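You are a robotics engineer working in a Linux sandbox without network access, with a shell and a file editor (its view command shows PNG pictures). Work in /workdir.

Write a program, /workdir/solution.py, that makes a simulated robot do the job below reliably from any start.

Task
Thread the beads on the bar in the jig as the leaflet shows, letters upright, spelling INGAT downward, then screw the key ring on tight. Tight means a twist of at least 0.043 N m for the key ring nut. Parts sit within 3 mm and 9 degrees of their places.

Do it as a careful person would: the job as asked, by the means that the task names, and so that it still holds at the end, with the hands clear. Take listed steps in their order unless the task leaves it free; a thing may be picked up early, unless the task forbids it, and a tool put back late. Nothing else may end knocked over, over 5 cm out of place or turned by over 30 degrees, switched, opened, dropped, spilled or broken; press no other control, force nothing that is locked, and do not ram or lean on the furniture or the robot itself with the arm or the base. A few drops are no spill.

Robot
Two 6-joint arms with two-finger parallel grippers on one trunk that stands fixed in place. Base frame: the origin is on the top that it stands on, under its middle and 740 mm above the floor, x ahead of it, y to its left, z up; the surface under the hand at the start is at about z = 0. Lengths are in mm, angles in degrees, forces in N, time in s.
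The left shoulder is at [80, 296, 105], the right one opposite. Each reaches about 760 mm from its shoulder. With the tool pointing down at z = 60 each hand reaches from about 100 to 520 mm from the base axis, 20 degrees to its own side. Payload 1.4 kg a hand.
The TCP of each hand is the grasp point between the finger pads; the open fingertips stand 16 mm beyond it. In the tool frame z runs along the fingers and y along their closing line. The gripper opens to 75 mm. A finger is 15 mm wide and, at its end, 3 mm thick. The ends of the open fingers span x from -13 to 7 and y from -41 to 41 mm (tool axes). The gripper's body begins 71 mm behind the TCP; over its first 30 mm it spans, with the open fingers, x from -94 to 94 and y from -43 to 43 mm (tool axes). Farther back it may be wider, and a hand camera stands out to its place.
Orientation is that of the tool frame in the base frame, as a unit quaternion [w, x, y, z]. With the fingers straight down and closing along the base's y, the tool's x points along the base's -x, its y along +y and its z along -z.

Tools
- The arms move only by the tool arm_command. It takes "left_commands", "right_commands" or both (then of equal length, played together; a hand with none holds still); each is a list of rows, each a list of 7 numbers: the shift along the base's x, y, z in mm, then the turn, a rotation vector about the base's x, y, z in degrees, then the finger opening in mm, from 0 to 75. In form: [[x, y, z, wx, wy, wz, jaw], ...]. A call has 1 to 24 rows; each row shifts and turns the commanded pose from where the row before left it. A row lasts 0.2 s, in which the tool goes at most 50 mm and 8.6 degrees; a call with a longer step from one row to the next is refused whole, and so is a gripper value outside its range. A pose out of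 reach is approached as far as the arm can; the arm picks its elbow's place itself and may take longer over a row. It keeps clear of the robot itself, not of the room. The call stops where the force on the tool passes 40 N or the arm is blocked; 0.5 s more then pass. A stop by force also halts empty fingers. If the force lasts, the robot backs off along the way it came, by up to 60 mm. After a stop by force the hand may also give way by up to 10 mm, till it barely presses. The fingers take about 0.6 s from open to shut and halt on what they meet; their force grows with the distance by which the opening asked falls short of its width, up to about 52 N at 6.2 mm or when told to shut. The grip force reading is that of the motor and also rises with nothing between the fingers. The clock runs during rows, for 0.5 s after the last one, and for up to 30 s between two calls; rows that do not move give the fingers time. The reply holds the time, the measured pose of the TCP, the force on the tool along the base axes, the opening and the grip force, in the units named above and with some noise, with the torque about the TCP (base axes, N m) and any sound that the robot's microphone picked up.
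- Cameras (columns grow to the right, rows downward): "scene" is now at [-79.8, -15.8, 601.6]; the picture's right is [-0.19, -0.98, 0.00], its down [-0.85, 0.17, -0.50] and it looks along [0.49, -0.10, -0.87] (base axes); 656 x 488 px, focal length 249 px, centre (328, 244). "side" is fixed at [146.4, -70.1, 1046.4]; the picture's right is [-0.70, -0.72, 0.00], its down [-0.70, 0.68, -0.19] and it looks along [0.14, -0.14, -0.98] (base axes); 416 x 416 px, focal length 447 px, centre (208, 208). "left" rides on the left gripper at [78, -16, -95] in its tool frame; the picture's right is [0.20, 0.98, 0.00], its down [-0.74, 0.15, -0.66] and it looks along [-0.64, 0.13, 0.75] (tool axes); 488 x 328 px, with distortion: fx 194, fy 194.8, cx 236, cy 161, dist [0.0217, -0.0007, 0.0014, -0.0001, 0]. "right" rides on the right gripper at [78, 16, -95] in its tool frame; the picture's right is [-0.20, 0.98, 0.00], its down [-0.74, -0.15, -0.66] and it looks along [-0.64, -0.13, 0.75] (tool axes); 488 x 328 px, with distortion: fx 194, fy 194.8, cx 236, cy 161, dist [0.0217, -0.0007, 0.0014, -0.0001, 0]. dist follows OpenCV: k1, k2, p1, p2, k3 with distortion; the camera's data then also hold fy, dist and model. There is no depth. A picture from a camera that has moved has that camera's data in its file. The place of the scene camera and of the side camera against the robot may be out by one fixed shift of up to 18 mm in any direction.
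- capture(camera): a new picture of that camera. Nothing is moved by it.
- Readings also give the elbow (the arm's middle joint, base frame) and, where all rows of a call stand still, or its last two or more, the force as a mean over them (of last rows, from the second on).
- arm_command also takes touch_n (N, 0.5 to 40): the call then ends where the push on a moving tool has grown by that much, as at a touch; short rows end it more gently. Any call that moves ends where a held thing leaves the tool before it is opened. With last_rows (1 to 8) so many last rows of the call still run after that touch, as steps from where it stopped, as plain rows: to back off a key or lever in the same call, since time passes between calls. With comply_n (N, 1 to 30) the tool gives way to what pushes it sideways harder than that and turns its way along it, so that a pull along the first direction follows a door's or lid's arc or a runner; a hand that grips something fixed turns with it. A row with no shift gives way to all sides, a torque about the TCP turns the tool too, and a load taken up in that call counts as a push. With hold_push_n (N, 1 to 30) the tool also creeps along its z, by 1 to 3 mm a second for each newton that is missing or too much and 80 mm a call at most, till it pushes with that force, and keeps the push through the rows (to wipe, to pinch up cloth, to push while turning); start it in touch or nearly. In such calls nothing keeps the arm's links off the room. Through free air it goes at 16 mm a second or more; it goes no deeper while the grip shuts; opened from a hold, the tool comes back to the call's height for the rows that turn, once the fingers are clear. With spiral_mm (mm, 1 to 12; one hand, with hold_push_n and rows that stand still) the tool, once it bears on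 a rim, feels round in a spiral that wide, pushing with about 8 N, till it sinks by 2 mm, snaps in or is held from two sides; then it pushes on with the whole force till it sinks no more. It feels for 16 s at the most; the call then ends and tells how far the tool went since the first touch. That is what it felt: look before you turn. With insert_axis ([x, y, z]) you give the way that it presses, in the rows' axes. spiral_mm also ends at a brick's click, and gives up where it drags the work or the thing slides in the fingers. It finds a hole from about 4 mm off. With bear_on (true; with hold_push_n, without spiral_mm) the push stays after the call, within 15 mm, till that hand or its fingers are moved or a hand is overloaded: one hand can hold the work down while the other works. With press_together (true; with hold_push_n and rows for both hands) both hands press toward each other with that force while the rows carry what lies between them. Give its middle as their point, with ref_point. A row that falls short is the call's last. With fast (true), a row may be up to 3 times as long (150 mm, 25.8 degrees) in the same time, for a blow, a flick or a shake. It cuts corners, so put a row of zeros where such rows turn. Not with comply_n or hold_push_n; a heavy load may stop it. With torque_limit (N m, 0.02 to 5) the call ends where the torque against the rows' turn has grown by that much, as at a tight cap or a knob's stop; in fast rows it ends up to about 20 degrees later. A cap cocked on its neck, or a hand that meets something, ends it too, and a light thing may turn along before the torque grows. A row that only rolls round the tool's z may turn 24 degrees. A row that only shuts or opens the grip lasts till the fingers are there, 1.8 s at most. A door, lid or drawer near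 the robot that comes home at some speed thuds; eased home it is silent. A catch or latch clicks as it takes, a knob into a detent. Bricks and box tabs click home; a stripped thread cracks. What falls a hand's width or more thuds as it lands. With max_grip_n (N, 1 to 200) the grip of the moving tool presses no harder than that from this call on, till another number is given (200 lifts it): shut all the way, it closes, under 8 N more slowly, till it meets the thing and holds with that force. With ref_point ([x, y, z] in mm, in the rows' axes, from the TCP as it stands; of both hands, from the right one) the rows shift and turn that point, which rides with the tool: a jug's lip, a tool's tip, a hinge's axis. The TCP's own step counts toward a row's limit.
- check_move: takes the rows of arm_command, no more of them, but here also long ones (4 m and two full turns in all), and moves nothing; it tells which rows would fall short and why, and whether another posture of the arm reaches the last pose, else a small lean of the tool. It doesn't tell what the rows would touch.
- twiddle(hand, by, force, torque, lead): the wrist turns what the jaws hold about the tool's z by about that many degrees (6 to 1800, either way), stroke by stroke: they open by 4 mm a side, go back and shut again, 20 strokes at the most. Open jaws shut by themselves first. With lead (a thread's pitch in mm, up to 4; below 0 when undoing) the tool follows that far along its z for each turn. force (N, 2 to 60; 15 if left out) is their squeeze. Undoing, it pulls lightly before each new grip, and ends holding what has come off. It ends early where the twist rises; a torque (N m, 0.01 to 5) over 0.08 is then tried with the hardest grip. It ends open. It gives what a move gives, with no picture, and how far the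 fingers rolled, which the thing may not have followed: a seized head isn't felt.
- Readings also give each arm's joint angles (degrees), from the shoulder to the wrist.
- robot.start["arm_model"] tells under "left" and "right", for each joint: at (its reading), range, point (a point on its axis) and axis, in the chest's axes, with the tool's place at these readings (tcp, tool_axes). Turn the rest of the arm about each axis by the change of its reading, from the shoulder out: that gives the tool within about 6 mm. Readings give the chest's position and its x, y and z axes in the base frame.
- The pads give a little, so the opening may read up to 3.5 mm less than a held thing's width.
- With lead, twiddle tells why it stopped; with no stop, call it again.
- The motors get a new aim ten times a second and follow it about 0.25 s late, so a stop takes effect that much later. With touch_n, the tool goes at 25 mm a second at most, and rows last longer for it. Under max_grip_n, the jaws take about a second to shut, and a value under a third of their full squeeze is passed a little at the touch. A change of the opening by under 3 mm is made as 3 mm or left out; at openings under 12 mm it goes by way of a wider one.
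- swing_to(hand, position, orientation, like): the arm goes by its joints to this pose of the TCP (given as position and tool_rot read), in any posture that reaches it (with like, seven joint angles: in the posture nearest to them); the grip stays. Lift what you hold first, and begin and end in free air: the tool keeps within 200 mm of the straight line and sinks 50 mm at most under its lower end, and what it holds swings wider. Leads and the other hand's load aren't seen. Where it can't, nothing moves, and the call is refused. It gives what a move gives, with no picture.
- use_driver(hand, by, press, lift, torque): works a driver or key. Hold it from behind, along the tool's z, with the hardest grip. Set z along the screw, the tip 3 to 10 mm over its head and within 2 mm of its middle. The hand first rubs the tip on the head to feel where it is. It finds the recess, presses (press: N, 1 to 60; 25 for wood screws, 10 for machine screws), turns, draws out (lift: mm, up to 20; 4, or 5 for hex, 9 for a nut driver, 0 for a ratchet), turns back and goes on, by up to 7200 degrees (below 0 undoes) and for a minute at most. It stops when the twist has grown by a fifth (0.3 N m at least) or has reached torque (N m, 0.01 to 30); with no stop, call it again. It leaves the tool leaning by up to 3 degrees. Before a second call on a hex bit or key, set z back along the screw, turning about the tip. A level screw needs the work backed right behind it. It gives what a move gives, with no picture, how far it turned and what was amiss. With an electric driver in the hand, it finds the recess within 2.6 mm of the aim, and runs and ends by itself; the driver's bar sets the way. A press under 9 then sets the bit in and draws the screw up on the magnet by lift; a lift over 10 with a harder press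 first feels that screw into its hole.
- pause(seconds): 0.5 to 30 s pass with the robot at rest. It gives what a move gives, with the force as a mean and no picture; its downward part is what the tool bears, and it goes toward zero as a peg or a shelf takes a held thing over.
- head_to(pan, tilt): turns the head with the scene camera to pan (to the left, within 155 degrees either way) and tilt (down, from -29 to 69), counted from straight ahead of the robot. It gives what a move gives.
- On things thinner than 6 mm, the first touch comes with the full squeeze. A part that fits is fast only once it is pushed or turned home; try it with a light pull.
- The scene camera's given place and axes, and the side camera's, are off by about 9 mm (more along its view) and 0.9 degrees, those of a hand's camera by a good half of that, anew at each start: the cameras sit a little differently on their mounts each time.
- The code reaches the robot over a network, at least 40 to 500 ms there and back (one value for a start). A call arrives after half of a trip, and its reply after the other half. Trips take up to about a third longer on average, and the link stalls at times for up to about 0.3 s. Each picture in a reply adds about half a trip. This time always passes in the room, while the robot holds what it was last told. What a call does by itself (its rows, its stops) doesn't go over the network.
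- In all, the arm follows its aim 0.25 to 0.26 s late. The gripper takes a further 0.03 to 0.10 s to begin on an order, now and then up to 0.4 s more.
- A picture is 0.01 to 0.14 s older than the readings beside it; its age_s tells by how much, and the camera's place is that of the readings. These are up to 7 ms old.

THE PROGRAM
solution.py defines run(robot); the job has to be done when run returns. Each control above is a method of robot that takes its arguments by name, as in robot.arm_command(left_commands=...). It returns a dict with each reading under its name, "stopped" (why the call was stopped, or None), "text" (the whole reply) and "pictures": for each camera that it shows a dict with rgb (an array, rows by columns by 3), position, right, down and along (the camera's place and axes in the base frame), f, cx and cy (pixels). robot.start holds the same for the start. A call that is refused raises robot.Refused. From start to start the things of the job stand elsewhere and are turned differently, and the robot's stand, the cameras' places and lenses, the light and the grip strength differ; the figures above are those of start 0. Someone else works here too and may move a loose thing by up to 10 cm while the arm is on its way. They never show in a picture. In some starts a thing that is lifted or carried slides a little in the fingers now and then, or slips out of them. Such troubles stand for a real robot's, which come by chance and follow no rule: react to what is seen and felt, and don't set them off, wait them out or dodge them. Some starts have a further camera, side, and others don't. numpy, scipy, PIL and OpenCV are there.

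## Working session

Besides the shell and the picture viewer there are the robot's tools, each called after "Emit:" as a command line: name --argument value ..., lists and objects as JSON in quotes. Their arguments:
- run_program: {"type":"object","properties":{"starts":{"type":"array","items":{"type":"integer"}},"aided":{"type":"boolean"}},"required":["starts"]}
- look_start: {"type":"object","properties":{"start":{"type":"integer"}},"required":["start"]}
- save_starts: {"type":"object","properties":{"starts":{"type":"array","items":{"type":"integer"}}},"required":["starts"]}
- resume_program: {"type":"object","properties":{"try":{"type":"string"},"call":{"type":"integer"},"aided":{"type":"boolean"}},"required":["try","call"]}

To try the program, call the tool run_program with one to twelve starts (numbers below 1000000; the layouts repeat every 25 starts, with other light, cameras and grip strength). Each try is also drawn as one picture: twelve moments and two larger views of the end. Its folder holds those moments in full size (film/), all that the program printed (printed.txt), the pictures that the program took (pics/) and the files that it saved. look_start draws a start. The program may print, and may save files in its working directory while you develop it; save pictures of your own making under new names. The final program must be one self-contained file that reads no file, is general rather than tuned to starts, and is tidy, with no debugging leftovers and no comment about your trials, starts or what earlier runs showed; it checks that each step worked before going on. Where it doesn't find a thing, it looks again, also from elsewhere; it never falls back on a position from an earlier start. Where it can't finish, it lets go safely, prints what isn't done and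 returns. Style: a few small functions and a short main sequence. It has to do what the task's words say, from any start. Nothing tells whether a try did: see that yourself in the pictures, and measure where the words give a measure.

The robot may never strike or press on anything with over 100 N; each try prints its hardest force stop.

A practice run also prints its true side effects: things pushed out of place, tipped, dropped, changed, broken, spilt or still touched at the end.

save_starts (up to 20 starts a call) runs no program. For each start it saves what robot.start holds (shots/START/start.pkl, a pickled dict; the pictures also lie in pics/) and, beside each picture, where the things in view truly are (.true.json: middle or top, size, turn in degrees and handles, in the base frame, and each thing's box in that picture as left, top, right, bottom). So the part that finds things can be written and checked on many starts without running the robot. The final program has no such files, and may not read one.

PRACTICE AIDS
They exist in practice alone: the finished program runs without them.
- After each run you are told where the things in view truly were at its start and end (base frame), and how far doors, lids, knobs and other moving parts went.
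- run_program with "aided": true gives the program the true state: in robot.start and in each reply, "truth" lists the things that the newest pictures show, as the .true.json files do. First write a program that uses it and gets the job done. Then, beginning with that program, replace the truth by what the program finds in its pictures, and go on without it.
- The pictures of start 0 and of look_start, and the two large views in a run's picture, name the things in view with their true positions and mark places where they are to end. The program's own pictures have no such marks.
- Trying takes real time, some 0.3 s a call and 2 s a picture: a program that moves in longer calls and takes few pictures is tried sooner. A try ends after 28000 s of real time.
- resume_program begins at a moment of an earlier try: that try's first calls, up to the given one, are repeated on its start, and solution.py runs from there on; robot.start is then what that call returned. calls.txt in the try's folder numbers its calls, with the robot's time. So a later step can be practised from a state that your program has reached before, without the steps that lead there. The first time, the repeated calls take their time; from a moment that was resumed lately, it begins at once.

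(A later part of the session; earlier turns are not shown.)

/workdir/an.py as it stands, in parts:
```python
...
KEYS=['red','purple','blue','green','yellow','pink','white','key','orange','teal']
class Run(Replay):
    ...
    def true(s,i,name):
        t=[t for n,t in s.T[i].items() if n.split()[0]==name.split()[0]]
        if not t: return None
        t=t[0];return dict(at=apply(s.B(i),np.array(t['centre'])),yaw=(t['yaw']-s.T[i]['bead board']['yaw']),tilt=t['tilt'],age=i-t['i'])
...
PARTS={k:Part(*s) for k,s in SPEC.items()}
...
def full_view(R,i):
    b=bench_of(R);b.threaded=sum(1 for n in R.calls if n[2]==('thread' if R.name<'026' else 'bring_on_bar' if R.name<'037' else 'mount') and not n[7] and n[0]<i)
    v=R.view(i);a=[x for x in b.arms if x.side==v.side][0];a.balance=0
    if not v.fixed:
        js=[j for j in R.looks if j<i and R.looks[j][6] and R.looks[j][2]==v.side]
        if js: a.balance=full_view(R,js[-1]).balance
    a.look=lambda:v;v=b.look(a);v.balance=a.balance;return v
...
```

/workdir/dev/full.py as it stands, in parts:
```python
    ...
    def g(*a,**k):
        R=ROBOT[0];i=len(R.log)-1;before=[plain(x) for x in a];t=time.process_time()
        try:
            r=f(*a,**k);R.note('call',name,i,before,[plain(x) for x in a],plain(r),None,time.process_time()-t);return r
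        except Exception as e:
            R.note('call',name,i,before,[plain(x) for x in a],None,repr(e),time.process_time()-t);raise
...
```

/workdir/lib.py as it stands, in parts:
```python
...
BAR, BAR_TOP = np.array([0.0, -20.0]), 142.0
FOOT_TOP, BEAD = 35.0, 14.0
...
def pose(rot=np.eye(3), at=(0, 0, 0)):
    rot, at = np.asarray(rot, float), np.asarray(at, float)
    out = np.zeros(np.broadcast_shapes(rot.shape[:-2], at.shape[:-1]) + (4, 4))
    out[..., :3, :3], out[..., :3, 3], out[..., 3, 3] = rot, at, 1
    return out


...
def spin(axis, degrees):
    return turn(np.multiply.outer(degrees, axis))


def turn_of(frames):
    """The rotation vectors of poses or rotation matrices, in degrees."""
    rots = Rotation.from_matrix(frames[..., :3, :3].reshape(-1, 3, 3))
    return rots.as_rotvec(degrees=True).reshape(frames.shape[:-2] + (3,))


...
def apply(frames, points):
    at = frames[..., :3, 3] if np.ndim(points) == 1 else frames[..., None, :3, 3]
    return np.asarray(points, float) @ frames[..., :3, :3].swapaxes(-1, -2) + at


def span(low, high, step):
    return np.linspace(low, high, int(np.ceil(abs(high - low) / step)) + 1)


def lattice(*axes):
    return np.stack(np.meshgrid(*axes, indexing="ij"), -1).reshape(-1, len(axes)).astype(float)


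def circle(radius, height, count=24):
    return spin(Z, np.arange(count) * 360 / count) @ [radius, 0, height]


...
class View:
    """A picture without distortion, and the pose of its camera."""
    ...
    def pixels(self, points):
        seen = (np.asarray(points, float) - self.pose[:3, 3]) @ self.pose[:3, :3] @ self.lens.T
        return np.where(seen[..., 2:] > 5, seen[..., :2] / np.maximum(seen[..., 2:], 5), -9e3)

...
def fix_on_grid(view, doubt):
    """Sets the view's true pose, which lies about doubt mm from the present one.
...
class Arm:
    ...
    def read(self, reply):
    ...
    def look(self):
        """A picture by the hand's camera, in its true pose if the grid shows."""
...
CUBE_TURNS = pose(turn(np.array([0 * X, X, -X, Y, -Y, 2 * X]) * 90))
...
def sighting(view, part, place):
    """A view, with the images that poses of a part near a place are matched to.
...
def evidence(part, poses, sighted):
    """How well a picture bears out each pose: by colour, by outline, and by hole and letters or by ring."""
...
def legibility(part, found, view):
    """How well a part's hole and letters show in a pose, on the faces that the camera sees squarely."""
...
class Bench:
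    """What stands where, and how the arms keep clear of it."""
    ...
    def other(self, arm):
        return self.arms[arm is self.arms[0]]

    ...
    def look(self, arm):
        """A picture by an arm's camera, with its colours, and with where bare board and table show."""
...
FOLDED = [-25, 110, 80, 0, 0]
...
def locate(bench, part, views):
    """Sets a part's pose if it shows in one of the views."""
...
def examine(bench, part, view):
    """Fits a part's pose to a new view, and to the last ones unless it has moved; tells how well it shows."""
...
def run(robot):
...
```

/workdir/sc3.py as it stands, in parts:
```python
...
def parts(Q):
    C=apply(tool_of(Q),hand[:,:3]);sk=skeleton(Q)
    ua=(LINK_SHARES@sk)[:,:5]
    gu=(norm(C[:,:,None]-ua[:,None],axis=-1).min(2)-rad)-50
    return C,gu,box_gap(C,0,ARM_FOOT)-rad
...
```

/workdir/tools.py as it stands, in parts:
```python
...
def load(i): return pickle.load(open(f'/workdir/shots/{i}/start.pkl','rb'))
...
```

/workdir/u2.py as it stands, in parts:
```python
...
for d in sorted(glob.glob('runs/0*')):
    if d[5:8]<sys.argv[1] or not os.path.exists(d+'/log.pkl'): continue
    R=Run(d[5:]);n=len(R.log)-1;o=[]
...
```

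View /workdir/tmp/m.png

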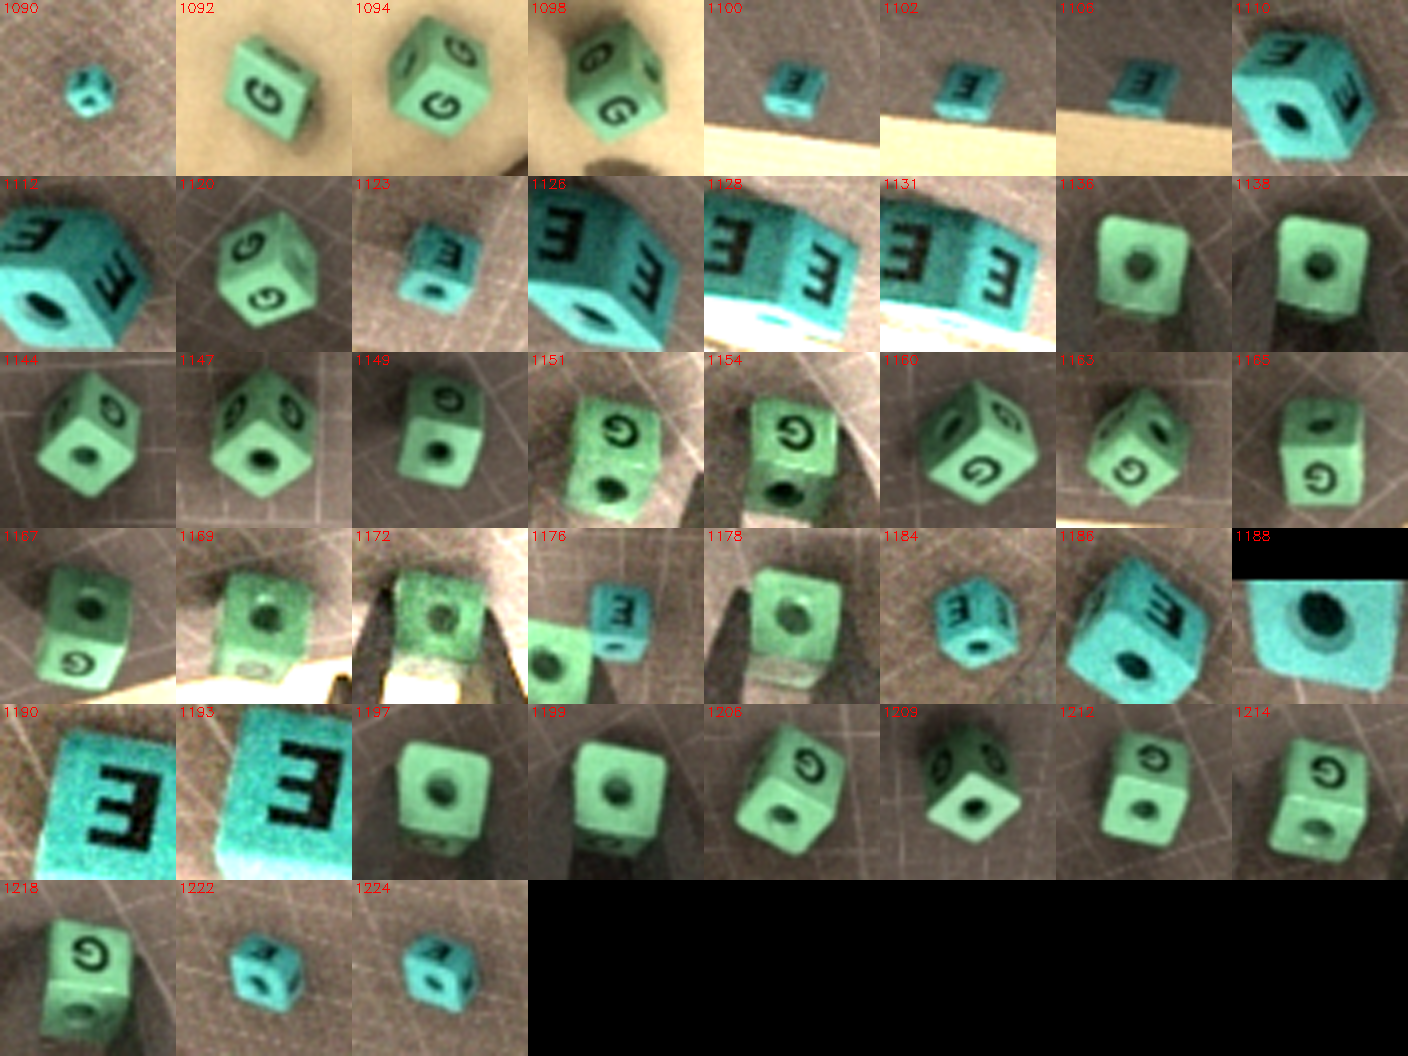

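View /workdir/tmp/a.png

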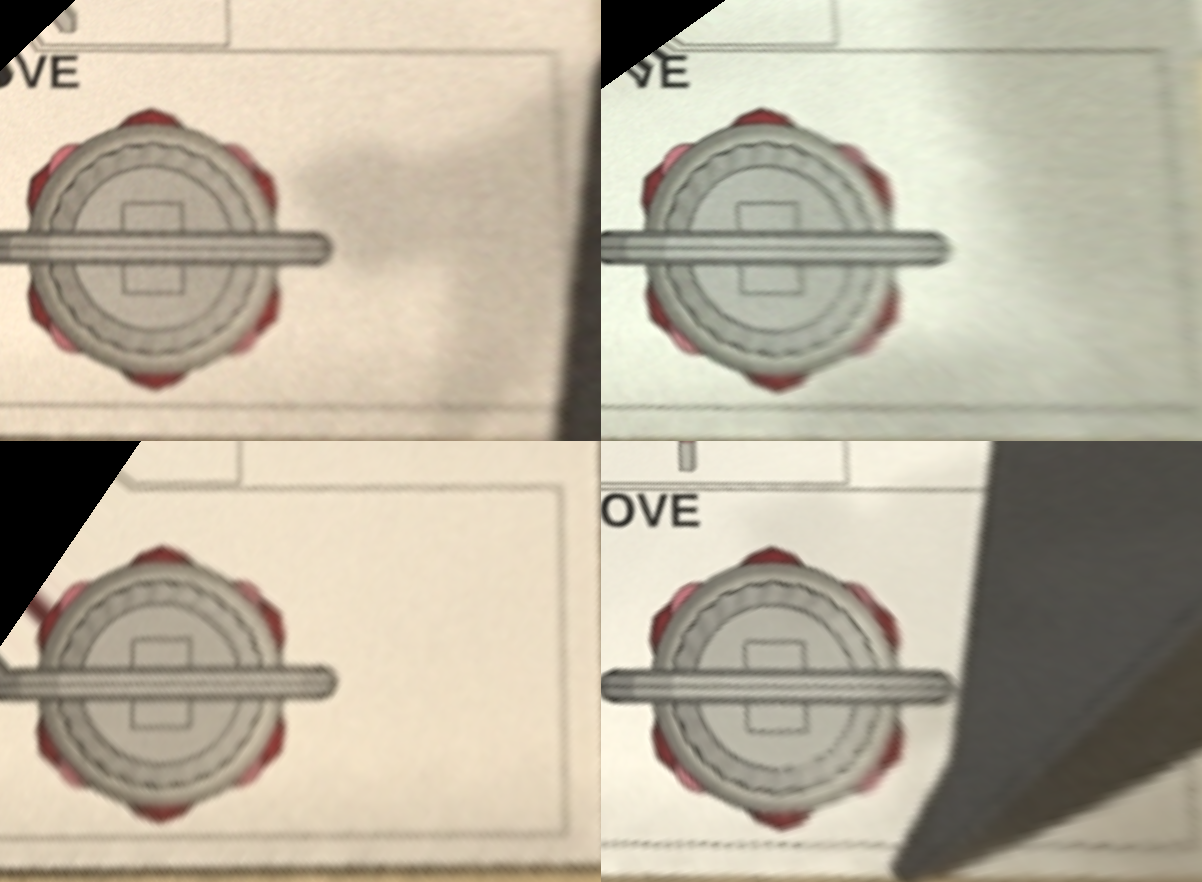

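```bash
cd /workdir; export OMP_NUM_THREADS=1; cat > un.py <<'E'
# views of unaided runs
exec(open('/workdir/lib.py').read())
import glob,json,pickle,sys
np.set_printoptions(precision=2,suppress=True,linewidth=200)
class Fake: pass
class Un:
    def __init__(s,run,board):
        s.d=sorted(glob.glob(f'runs/*{run}'))[-1];s.board=pose(spin(Z,board[2]),(board[0],board[1],0))
        r=Fake();r.start=pickle.load(open('shots/%d/start.pkl'%(int(run.split('start')[-1])%25),'rb'));s.bench=Bench(r)
    def ids(s,lo,hi): return sorted(i for i in (int(f.split('/')[-1].split('_')[0]) for f in glob.glob(s.d+'/pics/*t.json')) if lo<=i<=hi)
    def view(s,i,threaded):
        f=glob.glob(s.d+'/pics/%03d_*t.json'%i)[0];c=json.load(open(f));c['rgb']=cv2.imread(f[:-4]+'png')[...,::-1]
        v=View(c);v.pose=inv(s.board)@v.pose;v.hidden[200:]=True;v.fixed=True
        try: fix_on_grid(v,12)
        except Trouble: v.fixed=False
        a=[x for x in s.bench.arms if x.side in f][0];a.look=lambda:v;s.bench.threaded=threaded
        return s.bench.look(a)
E
cat > u5.py <<'E'
from un import *
U=Un('048_start201',(304,57,-135));b=U.bench;g=b.parts[3]
for i in U.ids(1090,1220):
    v=U.view(i,3);g.pose=None
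    if not v.fixed or not locate(b,g,[v]): print(i,v.fixed);continue
    P=g.pose;sg=sighting(v,g,P[:3,3]);Ps=P@CUBE_TURNS
    print(i,P[:3,3].round(),'up',P[:3,2].round(1),'worth',evidence(g,Ps,sg).sum(0),'leg',np.array([legibility(g,p,v) for p in Ps]))
E
python3 u5.py
```

```text
1090 True
1092 [  16. -149.    7.] up [ 0.1 -1.   0. ] worth [2.32 1.91 1.91 2.03 2.   2.23] leg [ 0.87 -0.47 -0.51 -0.33 -0.38  0.47]
1094 [  16. -149.    7.] up [ 0. -1.  0.] worth [2.8  2.22 2.21 2.32 2.3  2.71] leg [ 0.81 -0.53 -0.58 -0.3  -0.35  0.48]
1098 [  17. -149.    7.] up [ 0.1 -1.   0. ] worth [2.94 2.34 2.35 2.44 2.42 2.84] leg [ 0.71 -0.65 -0.53 -0.43 -0.32  0.4 ]
1100 False
1102 False
1106 False
1110 [ 83. -30.  17.] up [ 1. -0. -0.] worth [2.22 1.81 1.8  2.07 2.07 2.22] leg [ 0.03 -1.09 -1.23 -0.88 -0.96 -0.08]
1112 False
1120 [120. -35.  15.] up [ 0.9 -0.4  0. ] worth [3.47 2.93 2.94 2.95 2.92 3.36] leg [ 0.72 -0.48 -0.44 -0.44 -0.39  0.29]
1123 [120. -35.  15.] up [ 0.9 -0.4 -0. ] worth [3.5  2.8  2.81 2.72 2.68 3.39] leg [ 0.83 -0.59 -0.58 -0.49 -0.69  0.54]
1126 [118. -35.  15.] up [ 0.9 -0.4 -0. ] worth [2.6  2.04 2.02 2.06 2.05 2.58] leg [ 1.05 -1.09 -1.18 -0.97 -1.11  1.03]
1128 False
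1131 False
1136 [-236.  -41.   15.] up [0. 0. 1.] worth [1.87 1.61 1.56 1.55 1.53 1.88] leg [ 0.78 -0.7  -0.79 -0.82 -0.97  0.84]
1138 [-238.  -36.   15.] up [0. 0. 1.] worth [3.   2.26 2.36 2.33 2.31 2.97] leg [ 1.21 -1.32 -0.91 -0.87 -1.15  1.22]
1144 [-239.  -35.   15.] up [0. 0. 1.] worth [3.32 2.62 2.62 2.6  2.68 3.26] leg [ 1.01 -0.96 -0.57 -1.   -0.76  0.9 ]
1147 [-238.  -35.   15.] up [0. 0. 1.] worth [3.34 2.59 2.52 2.55 2.58 3.3 ] leg [ 0.87 -0.79 -0.83 -0.97 -0.63  0.79]
1149 [-239.  -35.   15.] up [0. 0. 1.] worth [3.29 2.5  2.42 2.54 2.53 3.26] leg [ 1.07 -1.05 -1.03 -1.23 -0.94  0.88]
1151 [-239.  -35.   15.] up [0. 0. 1.] worth [3.06 2.45 2.46 2.4  2.43 2.98] leg [ 1.16 -0.81 -0.79 -1.04 -0.94  0.86]
1154 [-239.  -36.   15.] up [0. 0. 1.] worth [3.02 2.49 2.51 2.47 2.42 2.96] leg [ 1.02 -0.65 -0.79 -1.   -0.83  0.76]
1160 [-251.   34.   15.] up [-0.7  0.7  0. ] worth [3.51 2.62 2.64 2.85 2.78 3.44] leg [ 0.86 -1.   -0.81 -0.55 -0.73  0.64]
1163 [-251.   34.   15.] up [-0.7  0.7  0. ] worth [3.08 2.34 2.4  2.52 2.49 3.  ] leg [ 0.97 -1.17 -0.97 -0.72 -0.66  0.7 ]
1165 [-251.   34.   15.] up [-0.7  0.7  0. ] worth [3.22 2.49 2.52 2.6  2.59 3.15] leg [ 1.14 -1.11 -0.85 -0.82 -0.82  0.82]
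1167 [-251.   34.   15.] up [-0.7  0.7  0. ] worth [2.88 2.22 2.26 2.14 2.11 2.84] leg [ 1.03 -1.19 -0.69 -1.07 -1.16  0.93]
1169 [-251.   34.   15.] up [ 0.7 -0.7 -0. ] worth [2.54 1.91 1.84 1.97 1.91 2.56] leg [ 1.   -0.74 -1.24 -1.16 -0.86  1.03]
1172 [-250.   33.   15.] up [ 0.8 -0.6  0. ] worth [1.96 1.51 1.6  1.56 1.55 1.93] leg [ 1.03 -1.32 -0.74 -0.6  -1.24  1.08]
1176 [177.  24.  17.] up [-0.5 -0.9  0. ] worth [1.8  1.76 1.76 1.72 1.71 1.78] leg [ 0.15 -0.06 -0.07 -0.48 -0.41  0.11]
1178 [100.  36.  17.] up [-0.7 -0.   0.7] worth [1.82 1.48 1.54 1.64 1.52 1.77] leg [ 1.02 -0.85 -1.   -0.64 -1.23  0.97]
1184 [100.  33.  15.] up [ 1.  -0.3  0. ] worth [3.49 2.93 2.93 2.93 2.91 3.39] leg [ 0.98 -0.57 -0.62 -0.68 -0.58  0.54]
1186 [100.  33.  15.] up [ 1.  -0.3  0. ] worth [3.31 2.59 2.63 2.62 2.59 3.22] leg [ 0.82 -0.68 -0.81 -0.68 -0.91  0.64]
1188 [99. 33. 15.] up [ 1.  -0.3  0. ] worth [2.93 2.11 2.16 2.17 2.15 2.89] leg [ 1.09 -1.08 -1.02 -0.98 -1.26  1.01]
1190 [99. 33. 15.] up [-0.9  0.3  0. ] worth [2.22 1.77 1.83 1.86 1.83 2.21] leg [ 0.71 -1.12 -0.63 -0.49 -0.62  0.7 ]
1193 False
1197 [-153.  -67.   15.] up [0. 0. 1.] worth [2.27 1.78 1.74 1.68 1.67 2.28] leg [ 1.02 -1.06 -0.79 -0.79 -0.86  1.  ]
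1199 [-155.  -66.   15.] up [0. 0. 1.] worth [2.92 2.32 2.47 2.4  2.42 2.88] leg [ 1.17 -1.26 -0.71 -0.73 -1.15  1.16]
1206 [-160.  -69.   15.] up [0. 0. 1.] worth [3.42 2.68 2.71 2.72 2.76 3.33] leg [ 1.09 -1.04 -0.74 -0.86 -0.7   0.85]
1209 [-160.  -69.   15.] up [0. 0. 1.] worth [3.28 2.52 2.48 2.57 2.56 3.25] leg [ 0.8  -0.78 -0.91 -0.84 -0.62  0.66]
1212 [-160.  -69.   15.] up [0. 0. 1.] worth [3.52 2.76 2.79 2.68 2.73 3.43] leg [ 1.18 -1.06 -0.64 -0.94 -0.95  0.98]
1214 [-160.  -69.   15.] up [0. 0. 1.] worth [3.4  2.62 2.67 2.72 2.8  3.29] leg [ 0.99 -0.88 -0.5  -0.84 -0.68  0.73]
1218 [-161.  -68.   15.] up [0. 0. 1.] worth [2.78 2.08 2.09 2.22 2.26 2.68] leg [ 0.66 -1.13 -0.86 -0.78 -0.73  0.29]
```

```bash
cd /workdir; export OMP_NUM_THREADS=1; cat > u6.py <<'E'
from un import *
U=Un('048_start201',(304,57,-135));b=U.bench;g=b.parts[3]
for i in (1144,1147,1149,1151):
    v=U.view(i,3)
    if i==1144: locate(b,g,[v])
    print(examine(b,g,v),g.pose[:3,3],turn_of(g.pose),g.pose[2,2])
    for p in b.parts[4:]:
        if locate(b,p,[v]): print('   ',p.name,p.pose[:3,3])
a=b.arms[0];print(a.side,a.stand[:3,3]);a.fixes=[0]*5
o=b.other(a);o.q=np.r_[50*np.sign(o.foot[1,3]),FOLDED]
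for pl in (plan_threading,plan_moving,plan_pinching):
    p=pl(b,a,g);print(pl.__name__,p.ease)
for i in (1151,1154):
    c=json.load(open(U.d+'/pics/%d_left.json'%i));print(c['along'],c['position'])
E
python3 u6.py; cat dev/harness.py dev/full.py
```

```text
3.328181818668307 [-238.61  -35.     15.  ] [  0.     0.   -44.31] 1.0000000000000002
    pink bead [-235.53  122.07    7.  ]
    orange bead [-95.3   50.26  15.  ]
3.349532293205023 [-238.43  -34.96   15.  ] [  0.     0.   -44.86] 0.9999999999999999
    pink bead [-237.12  106.     15.  ]
3.3114689105835122 [-238.53  -35.04   15.  ] [  0.     0.   -43.31] 0.9999999999999998
    pink bead [-237.24  105.88   15.  ]
3.072900893181269 [-238.51  -35.1    15.  ] [  0.     0.   -42.86] 0.9999999999999998
    pink bead [-237.47  106.25   15.  ]
left [  -8.93 -339.02   -0.6 ]
plan_threading 8.0
plan_moving 8.0
plan_pinching 8.0
[0.8197, 0.1198, -0.5602] [345.6, 236.5, 106.8]
[0.826, 0.1221, -0.5503] [345.0, 235.8, 97.1]
import pickle, time, traceback
np.set_printoptions(precision=2,suppress=True,linewidth=170)
class Log:
    def __init__(s,robot): s.r=robot; s.start=robot.start; s.Refused=robot.Refused; s.log=[('start',{},robot.start)]; s.notes=[]; s.truth={}; s.see(robot.start)
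    def see(s,r):
        for t in r.get('truth') or []: s.truth[t['name']]=t
    def __getattr__(s,n):
        def f(**k):
            r=getattr(s.r,n)(**k); s.log.append((n,k,r)); s.see(r); return r
        return f
    def note(s,*a): s.notes.append((len(s.log)-1,)+a)
    def save(s):
        for i,(n,k,r) in enumerate(s.log):
            if i and r.get('pictures'):
                r['pictures']={c:{a:b for a,b in p.items() if a!='rgb'} for c,p in r['pictures'].items()}
        pickle.dump((s.log,s.notes),open('log.pkl','wb'))
job=run
def run(robot):
    r=Log(robot)
    try: main(r)
    except Exception as e: print(repr(e),[(f.name,f.lineno) for f in traceback.extract_tb(e.__traceback__) if f.name!='g'][-5:])
    finally: r.save()
def tcp_pose(heading,tilt,at,side=0): return pose(spin(Z,heading)@spin(Y,-tilt)@spin(X,side)@DOWN,at)
def true_pose(robot,name):
    b=robot.truth['bead board'];B=pose(spin(Z,b['yaw']),[*b['centre'][:2],0]);t=robot.truth[name]
    return inv(B)@pose(spin(Z,t['yaw']),t['centre'])
def say(a,tag):
    r=a.reply;s=a.side
    print(tag,'tcp',a.tool()[:3,3],'jaw',r[s+'_opening'],r[s+'_gripper_force'],'F',r[s+'_ft_force'],'T',r[s+'_torque'],r['stopped'],[l for l in r['text'].split('\n') if not l.split(':')[0] in r and l.strip()][:3])
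def outward(a,at):
    o=np.asarray(at)[:2]-a.stand[:2,3];return np.degrees(np.arctan2(o[1],o[0]))
def calib(b,a):
    h=outward(a,BAR);R=spin(Z,h);bar=np.r_[BAR,0]
    for dh,tilt,side,o,s,z in [(0,28,0,-20,0,205),(35,30,0,-10,0,195),(-35,30,0,-10,30,195),(0,20,15,-60,-50,175),(0,20,-15,-70,50,175),(0,40,0,-70,0,210)]:
        b.travel(a,a.joints(tcp_pose(h+dh,tilt,bar+R@[o,s,z],side)));a.look()
    a.tips=find_fingertips(a.brightest);a.calibrate();a.look()
_look=Arm.look
def _noted(self,*a,**k):
    v=_look(self,*a,**k);self.robot.note('look',self.side,v.pose,self.tool(),self.opening,v.fixed);return v
Arm.look=_noted
def checkpoint(robot,b,tag):
    b.robot=None
    for a in b.arms: a.robot=None
    st=dict(b.__dict__,arms=[dict(a.__dict__,eye=dict(a.eye.__dict__,rgb=None,grey=None,hidden=None),brightest=a.brightest.astype(np.float16),reply={k:v for k,v in a.reply.items() if k!='pictures'}) for a in b.arms],parts=[p.__dict__ for p in b.parts],truth=robot.truth)
    for k in list(st):
        if k in('views',): st[k]=[]
    pickle.dump(st,open(f'ck_{tag}.pkl','wb'));print('ck',tag,len(robot.log)-1,end=' ')
    b.robot=robot
    for a in b.arms: a.robot=robot
def restore(robot,blob):
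    import base64,zlib
    st=pickle.loads(zlib.decompress(base64.b64decode(blob)))
    def make(c,d): o=c.__new__(c);o.__dict__.update(d);return o
    robot.truth.update(st.pop('truth'))
    b=make(Bench,st);b.robot=robot;b.parts=[make(Part,p) for p in b.parts];b.arms=[make(Arm,a) for a in b.arms]
    for a in b.arms: a.robot=robot;a.eye=make(View,a.eye);a.brightest=a.brightest.astype(np.float32)
    return b

import functools
EV=[]
def plain(x):
    if isinstance(x,Part): return dict(name=x.name,pose=x.pose)
    if isinstance(x,Arm): return dict(side=x.side,tool=x.tool(),held=x.held,q=x.q,opening=x.opening,load=x.load and x.load.name)
    if isinstance(x,Plan): return tuple(x)
    if isinstance(x,(np.ndarray,float,int,bool,str,np.floating,np.bool_)): return x
    if isinstance(x,tuple): return tuple(map(plain,x))
def traced(name):
    f=globals()[name]
    @functools.wraps(f)
    def g(*a,**k):
        R=ROBOT[0];i=len(R.log)-1;before=[plain(x) for x in a];t=time.process_time()
        try:
            r=f(*a,**k);R.note('call',name,i,before,[plain(x) for x in a],plain(r),None,time.process_time()-t);return r
        except Exception as e:
            R.note('call',name,i,before,[plain(x) for x in a],None,repr(e),time.process_time()-t);raise
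    globals()[name]=g
for n in 'get_ready locate examine recognise inspect find approach take carry set_down slip_over_tip thread is_on_bar free_hand best_plan mount regrip turn_hand screw_on'.split(): traced(n)
ROBOT=[None]
def main(robot):
    ROBOT[0]=robot;job(robot)
    print('calls',len(robot.log),'cpu',round(time.process_time()),'MB',__import__('resource').getrusage(0).ru_maxrss//1024)
```

```bash
cd /workdir; export OMP_NUM_THREADS=1; cat > u7.py <<'E'
from an import *
import glob
out=[]
for d in sorted(glob.glob('runs/0*')):
    if d[5:8]<sys.argv[1] or not os.path.exists(d+'/log.pkl'): continue
    R=Run(d[5:]);o=[]
    for c in R.calls:
        i,_,fn,i0,before,after,r,exc,cpu=c
        if fn!='is_on_bar' or not r: continue
        k=after[2]['name'].split()[0]
        if k=='white': continue
        bead=PARTS[k];m=60 if k=='red' else 90;n=KEYS.index(k)
        view=full_view(R,i);view.board,view.clutter=~view.hidden,view.hidden
        place=np.array([*BAR,FOOT_TOP+BEAD*(n+0.5)]);sg=sighting(view,bead,place);t=R.true(i,k)
        res=[]
        for offs in (np.outer(span(-3,3,1),Z),lattice(*[[-1,0,1]]*2,[-1,0,1]),lattice(*[span(-2,2,1)]*2,[0])):
            ang=np.arange(0,m,3.);poses=pose(spin(Z,ang)[:,None],place+offs).reshape(-1,4,4)
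            e=evidence(bead,poses,sg);res.append((ang[e.sum(0).argmax()//len(offs)]-t['yaw']+m/2)%m-m/2)
        o.append(f"{k[:3]} {res[0]:3.0f}{res[1]:3.0f}{res[2]:3.0f}"+('' if view.fixed else 'u'));out.append((k,d[5:],i,*res))
    print(d[5:],*o,sep=' | ',flush=True)
for red in (1,0):
    a=np.array([x[3:] for x in out if (x[0]=='red')==red]);print(a.mean(0),a.std(0),abs(a).max(0))
pickle.dump(out,open('tmp/u7.pkl','wb'))
E
time python3 u7.py 043
```

```text
043_start138 | red  -2 -2 -2 | pur  -3  0  0 | blu  -1 -1 -1 | gre  -4  2  2 | yel  -2 -2 -2 | pin  -9  0  0
043_start140 | red  -5 -5 -5 | pur  -3  0  0 | blu  -3  3  3 | gre  -4  2  2 | yel  -3  3  3 | pin   1  1 -2
043_start146 | red -15-15-15 | pur   5 -1 -1 | blu   1  4  1 | gre   6  6  6 | yel  -1 -1 -1 | pin   1  1  4
043_start147 | red   5  2 -1 | pur  -1 -1 -1 | blu   0  0  0 | gre   0  3  3 | yel   0  0  3 | pin   3  3  3
043_start149 | red  -6 -6 -6 | pur  -7 -1 -1 | blu  -6  0  0 | gre  -1 -1 -1 | yel   3 -3  3 | pin   1  1  1
043_start150 | red  -3  0 -3 | pur   3  3  3 | blu   2  2  2 | gre   1  1  1 | yel   0  0  0 | pin  -1  2 -1
044_start139 | red   5  5  5 | pur  -5  1  1 | blu  -2  4  1 | gre   2  2  2 | yel   0  0  3 | pin  -4  5  2
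044_start141 | red   1  1  1 | pur  -3  0  0 | blu  -1 -1  5 | gre  -1 -1 -4 | yel   0  0  0 | pin   0 -3 -3
044_start142 | red  -3 -3 -3 | pur   0  0  0 | blu  -3  0 -3 | gre  -4  5  5 | yel   1  1  1 | pin  -3  0 -3
044_start144 | red   2  5  5 | pur   2 -1 -1 | blu   2  2  2 | gre   1  1  1 | yel  -1  2  2 | pin   0  3  3
045_start156 | red -10 -7 -7 | pur   1  4  4 | blu   0  3  3 | gre  -8  4  4 | yel  -4  2  2 | pin  -3  0  0
045_start164 | red   6  6  6 | pur   2  2  2 | blu   3  3  3 | gre   1  1  1 | yel   1  1  1 | pin  -2  1  4
045_start166 | red   9  0  6 | pur  -2 -2 -2 | blu  -2 -2  4 | gre   0  0  0 | yel   0  3  0 | pin   3  3  3
046_start156 | red   3  3  3 | pur   1  1  1 | blu   0  0  0 | gre   0  3  3 | yel  -1  5  5 | pin   1 -2 -2
046_start160 | red   5  5  2 | pur   0  3  3 | blu  -3  0  0 | gre   2  2  2 | yel  -2  1  1 | pin  -5  1  4
046_start171 | red   0  0  0 | pur  -1 -1 -1 | blu  -8  4  4 | gre   2  2  2 | yel   1  1  1 | pin  -1 -1  2
046_start176 | red   9  3  3 | pur  -3  0  3 | blu   0  0  0 | gre  -3 -3  0 | yel   1  1  1 | pin   1  1  1
047_start152 | red   4-26-26 | pur   1  1  1 | blu  -9  6  3 | gre   0  0  0 | yel  -2  1 -2 | pin  -1 -1 -1
047_start153 | red  -5  1  1 | pur  -2 -2 -2 | blu  -3  3  3 | gre  -6  3  3 | yel   0  0  0 | pin  -4 -1  2
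047_start155 | red  -2 -5 -5 | pur   0  0  0 | blu   1  1  1 | gre   1  4  4 | yel   1  1  1 | pin  -8  1 -2
047_start170 | red -13-13-10 | pur  -3  9  0 | blu  -2 -2 -2 | gre   3  3  3 | yel   0  0  0 | pin   0  0  0
047_start173 | red  -2 -2 -2 | pur   0  0  0 | blu  -1 -1 -1 | gre  -1 -1 -1 | yel  -4 -1 -4 | pin   0  0  0
047_start174 | red   6  6  6 | pur   7  7  7 | blu  -1 -1  5 | gre   1 -2 -2 | yel  -1 -1 -1 | pin   2  2  2
[-0.5 -2.  -2. ] [6.4 7.5 7.4] [15. 26. 26.]
[-0.9  1.   1. ] [2.9 2.2 2.2] [9. 9. 7.]
real	1m15.728s
user	1m5.032s
sys	0m12.736s
```

```bash
cd /workdir; export OMP_NUM_THREADS=1; cat > u8.py <<'E'
from an import *
out=[x for x in pickle.load(open('tmp/u7.pkl','rb')) if x[0]=='red']
ims=[]
for k,d,i,*res in out[:]:
    R=Run(d);v=full_view(R,i);place=np.array([*BAR,42]);t=R.true(i,'red')
    c=v.pixels(place).round().astype(int);h=24;K=5
    im=np.uint8(v.rgb[c[1]-h:c[1]+h,c[0]-h:c[0]+h]);im=cv2.resize(im,None,fx=K,fy=K,interpolation=cv2.INTER_CUBIC)
    for p in apply(pose(spin(Z,t['yaw']+30),place),circle(8.5,3,6)):
        q=(v.pixels(p)-c+h+0.5)*K-0.5;cv2.circle(im,tuple(map(int,q.round())),2,(0,255,0),-1)
    w=v.pose[:3,3]-place
    cv2.putText(im,f"{d[-3:]} e{res[1]:.0f} d{norm(w):.0f} a{np.degrees(np.arccos(w[2]/norm(w))):.0f}",(2,12),0,0.45,(0,0,255));ims.append(im[...,::-1])
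while len(ims)%6: ims.append(ims[0]*0)
cv2.imwrite('tmp/m.png',np.vstack([np.hstack(ims[i:i+6]) for i in range(0,len(ims),6)]))
E
python3 u8.py
```

```text
(no output)
```

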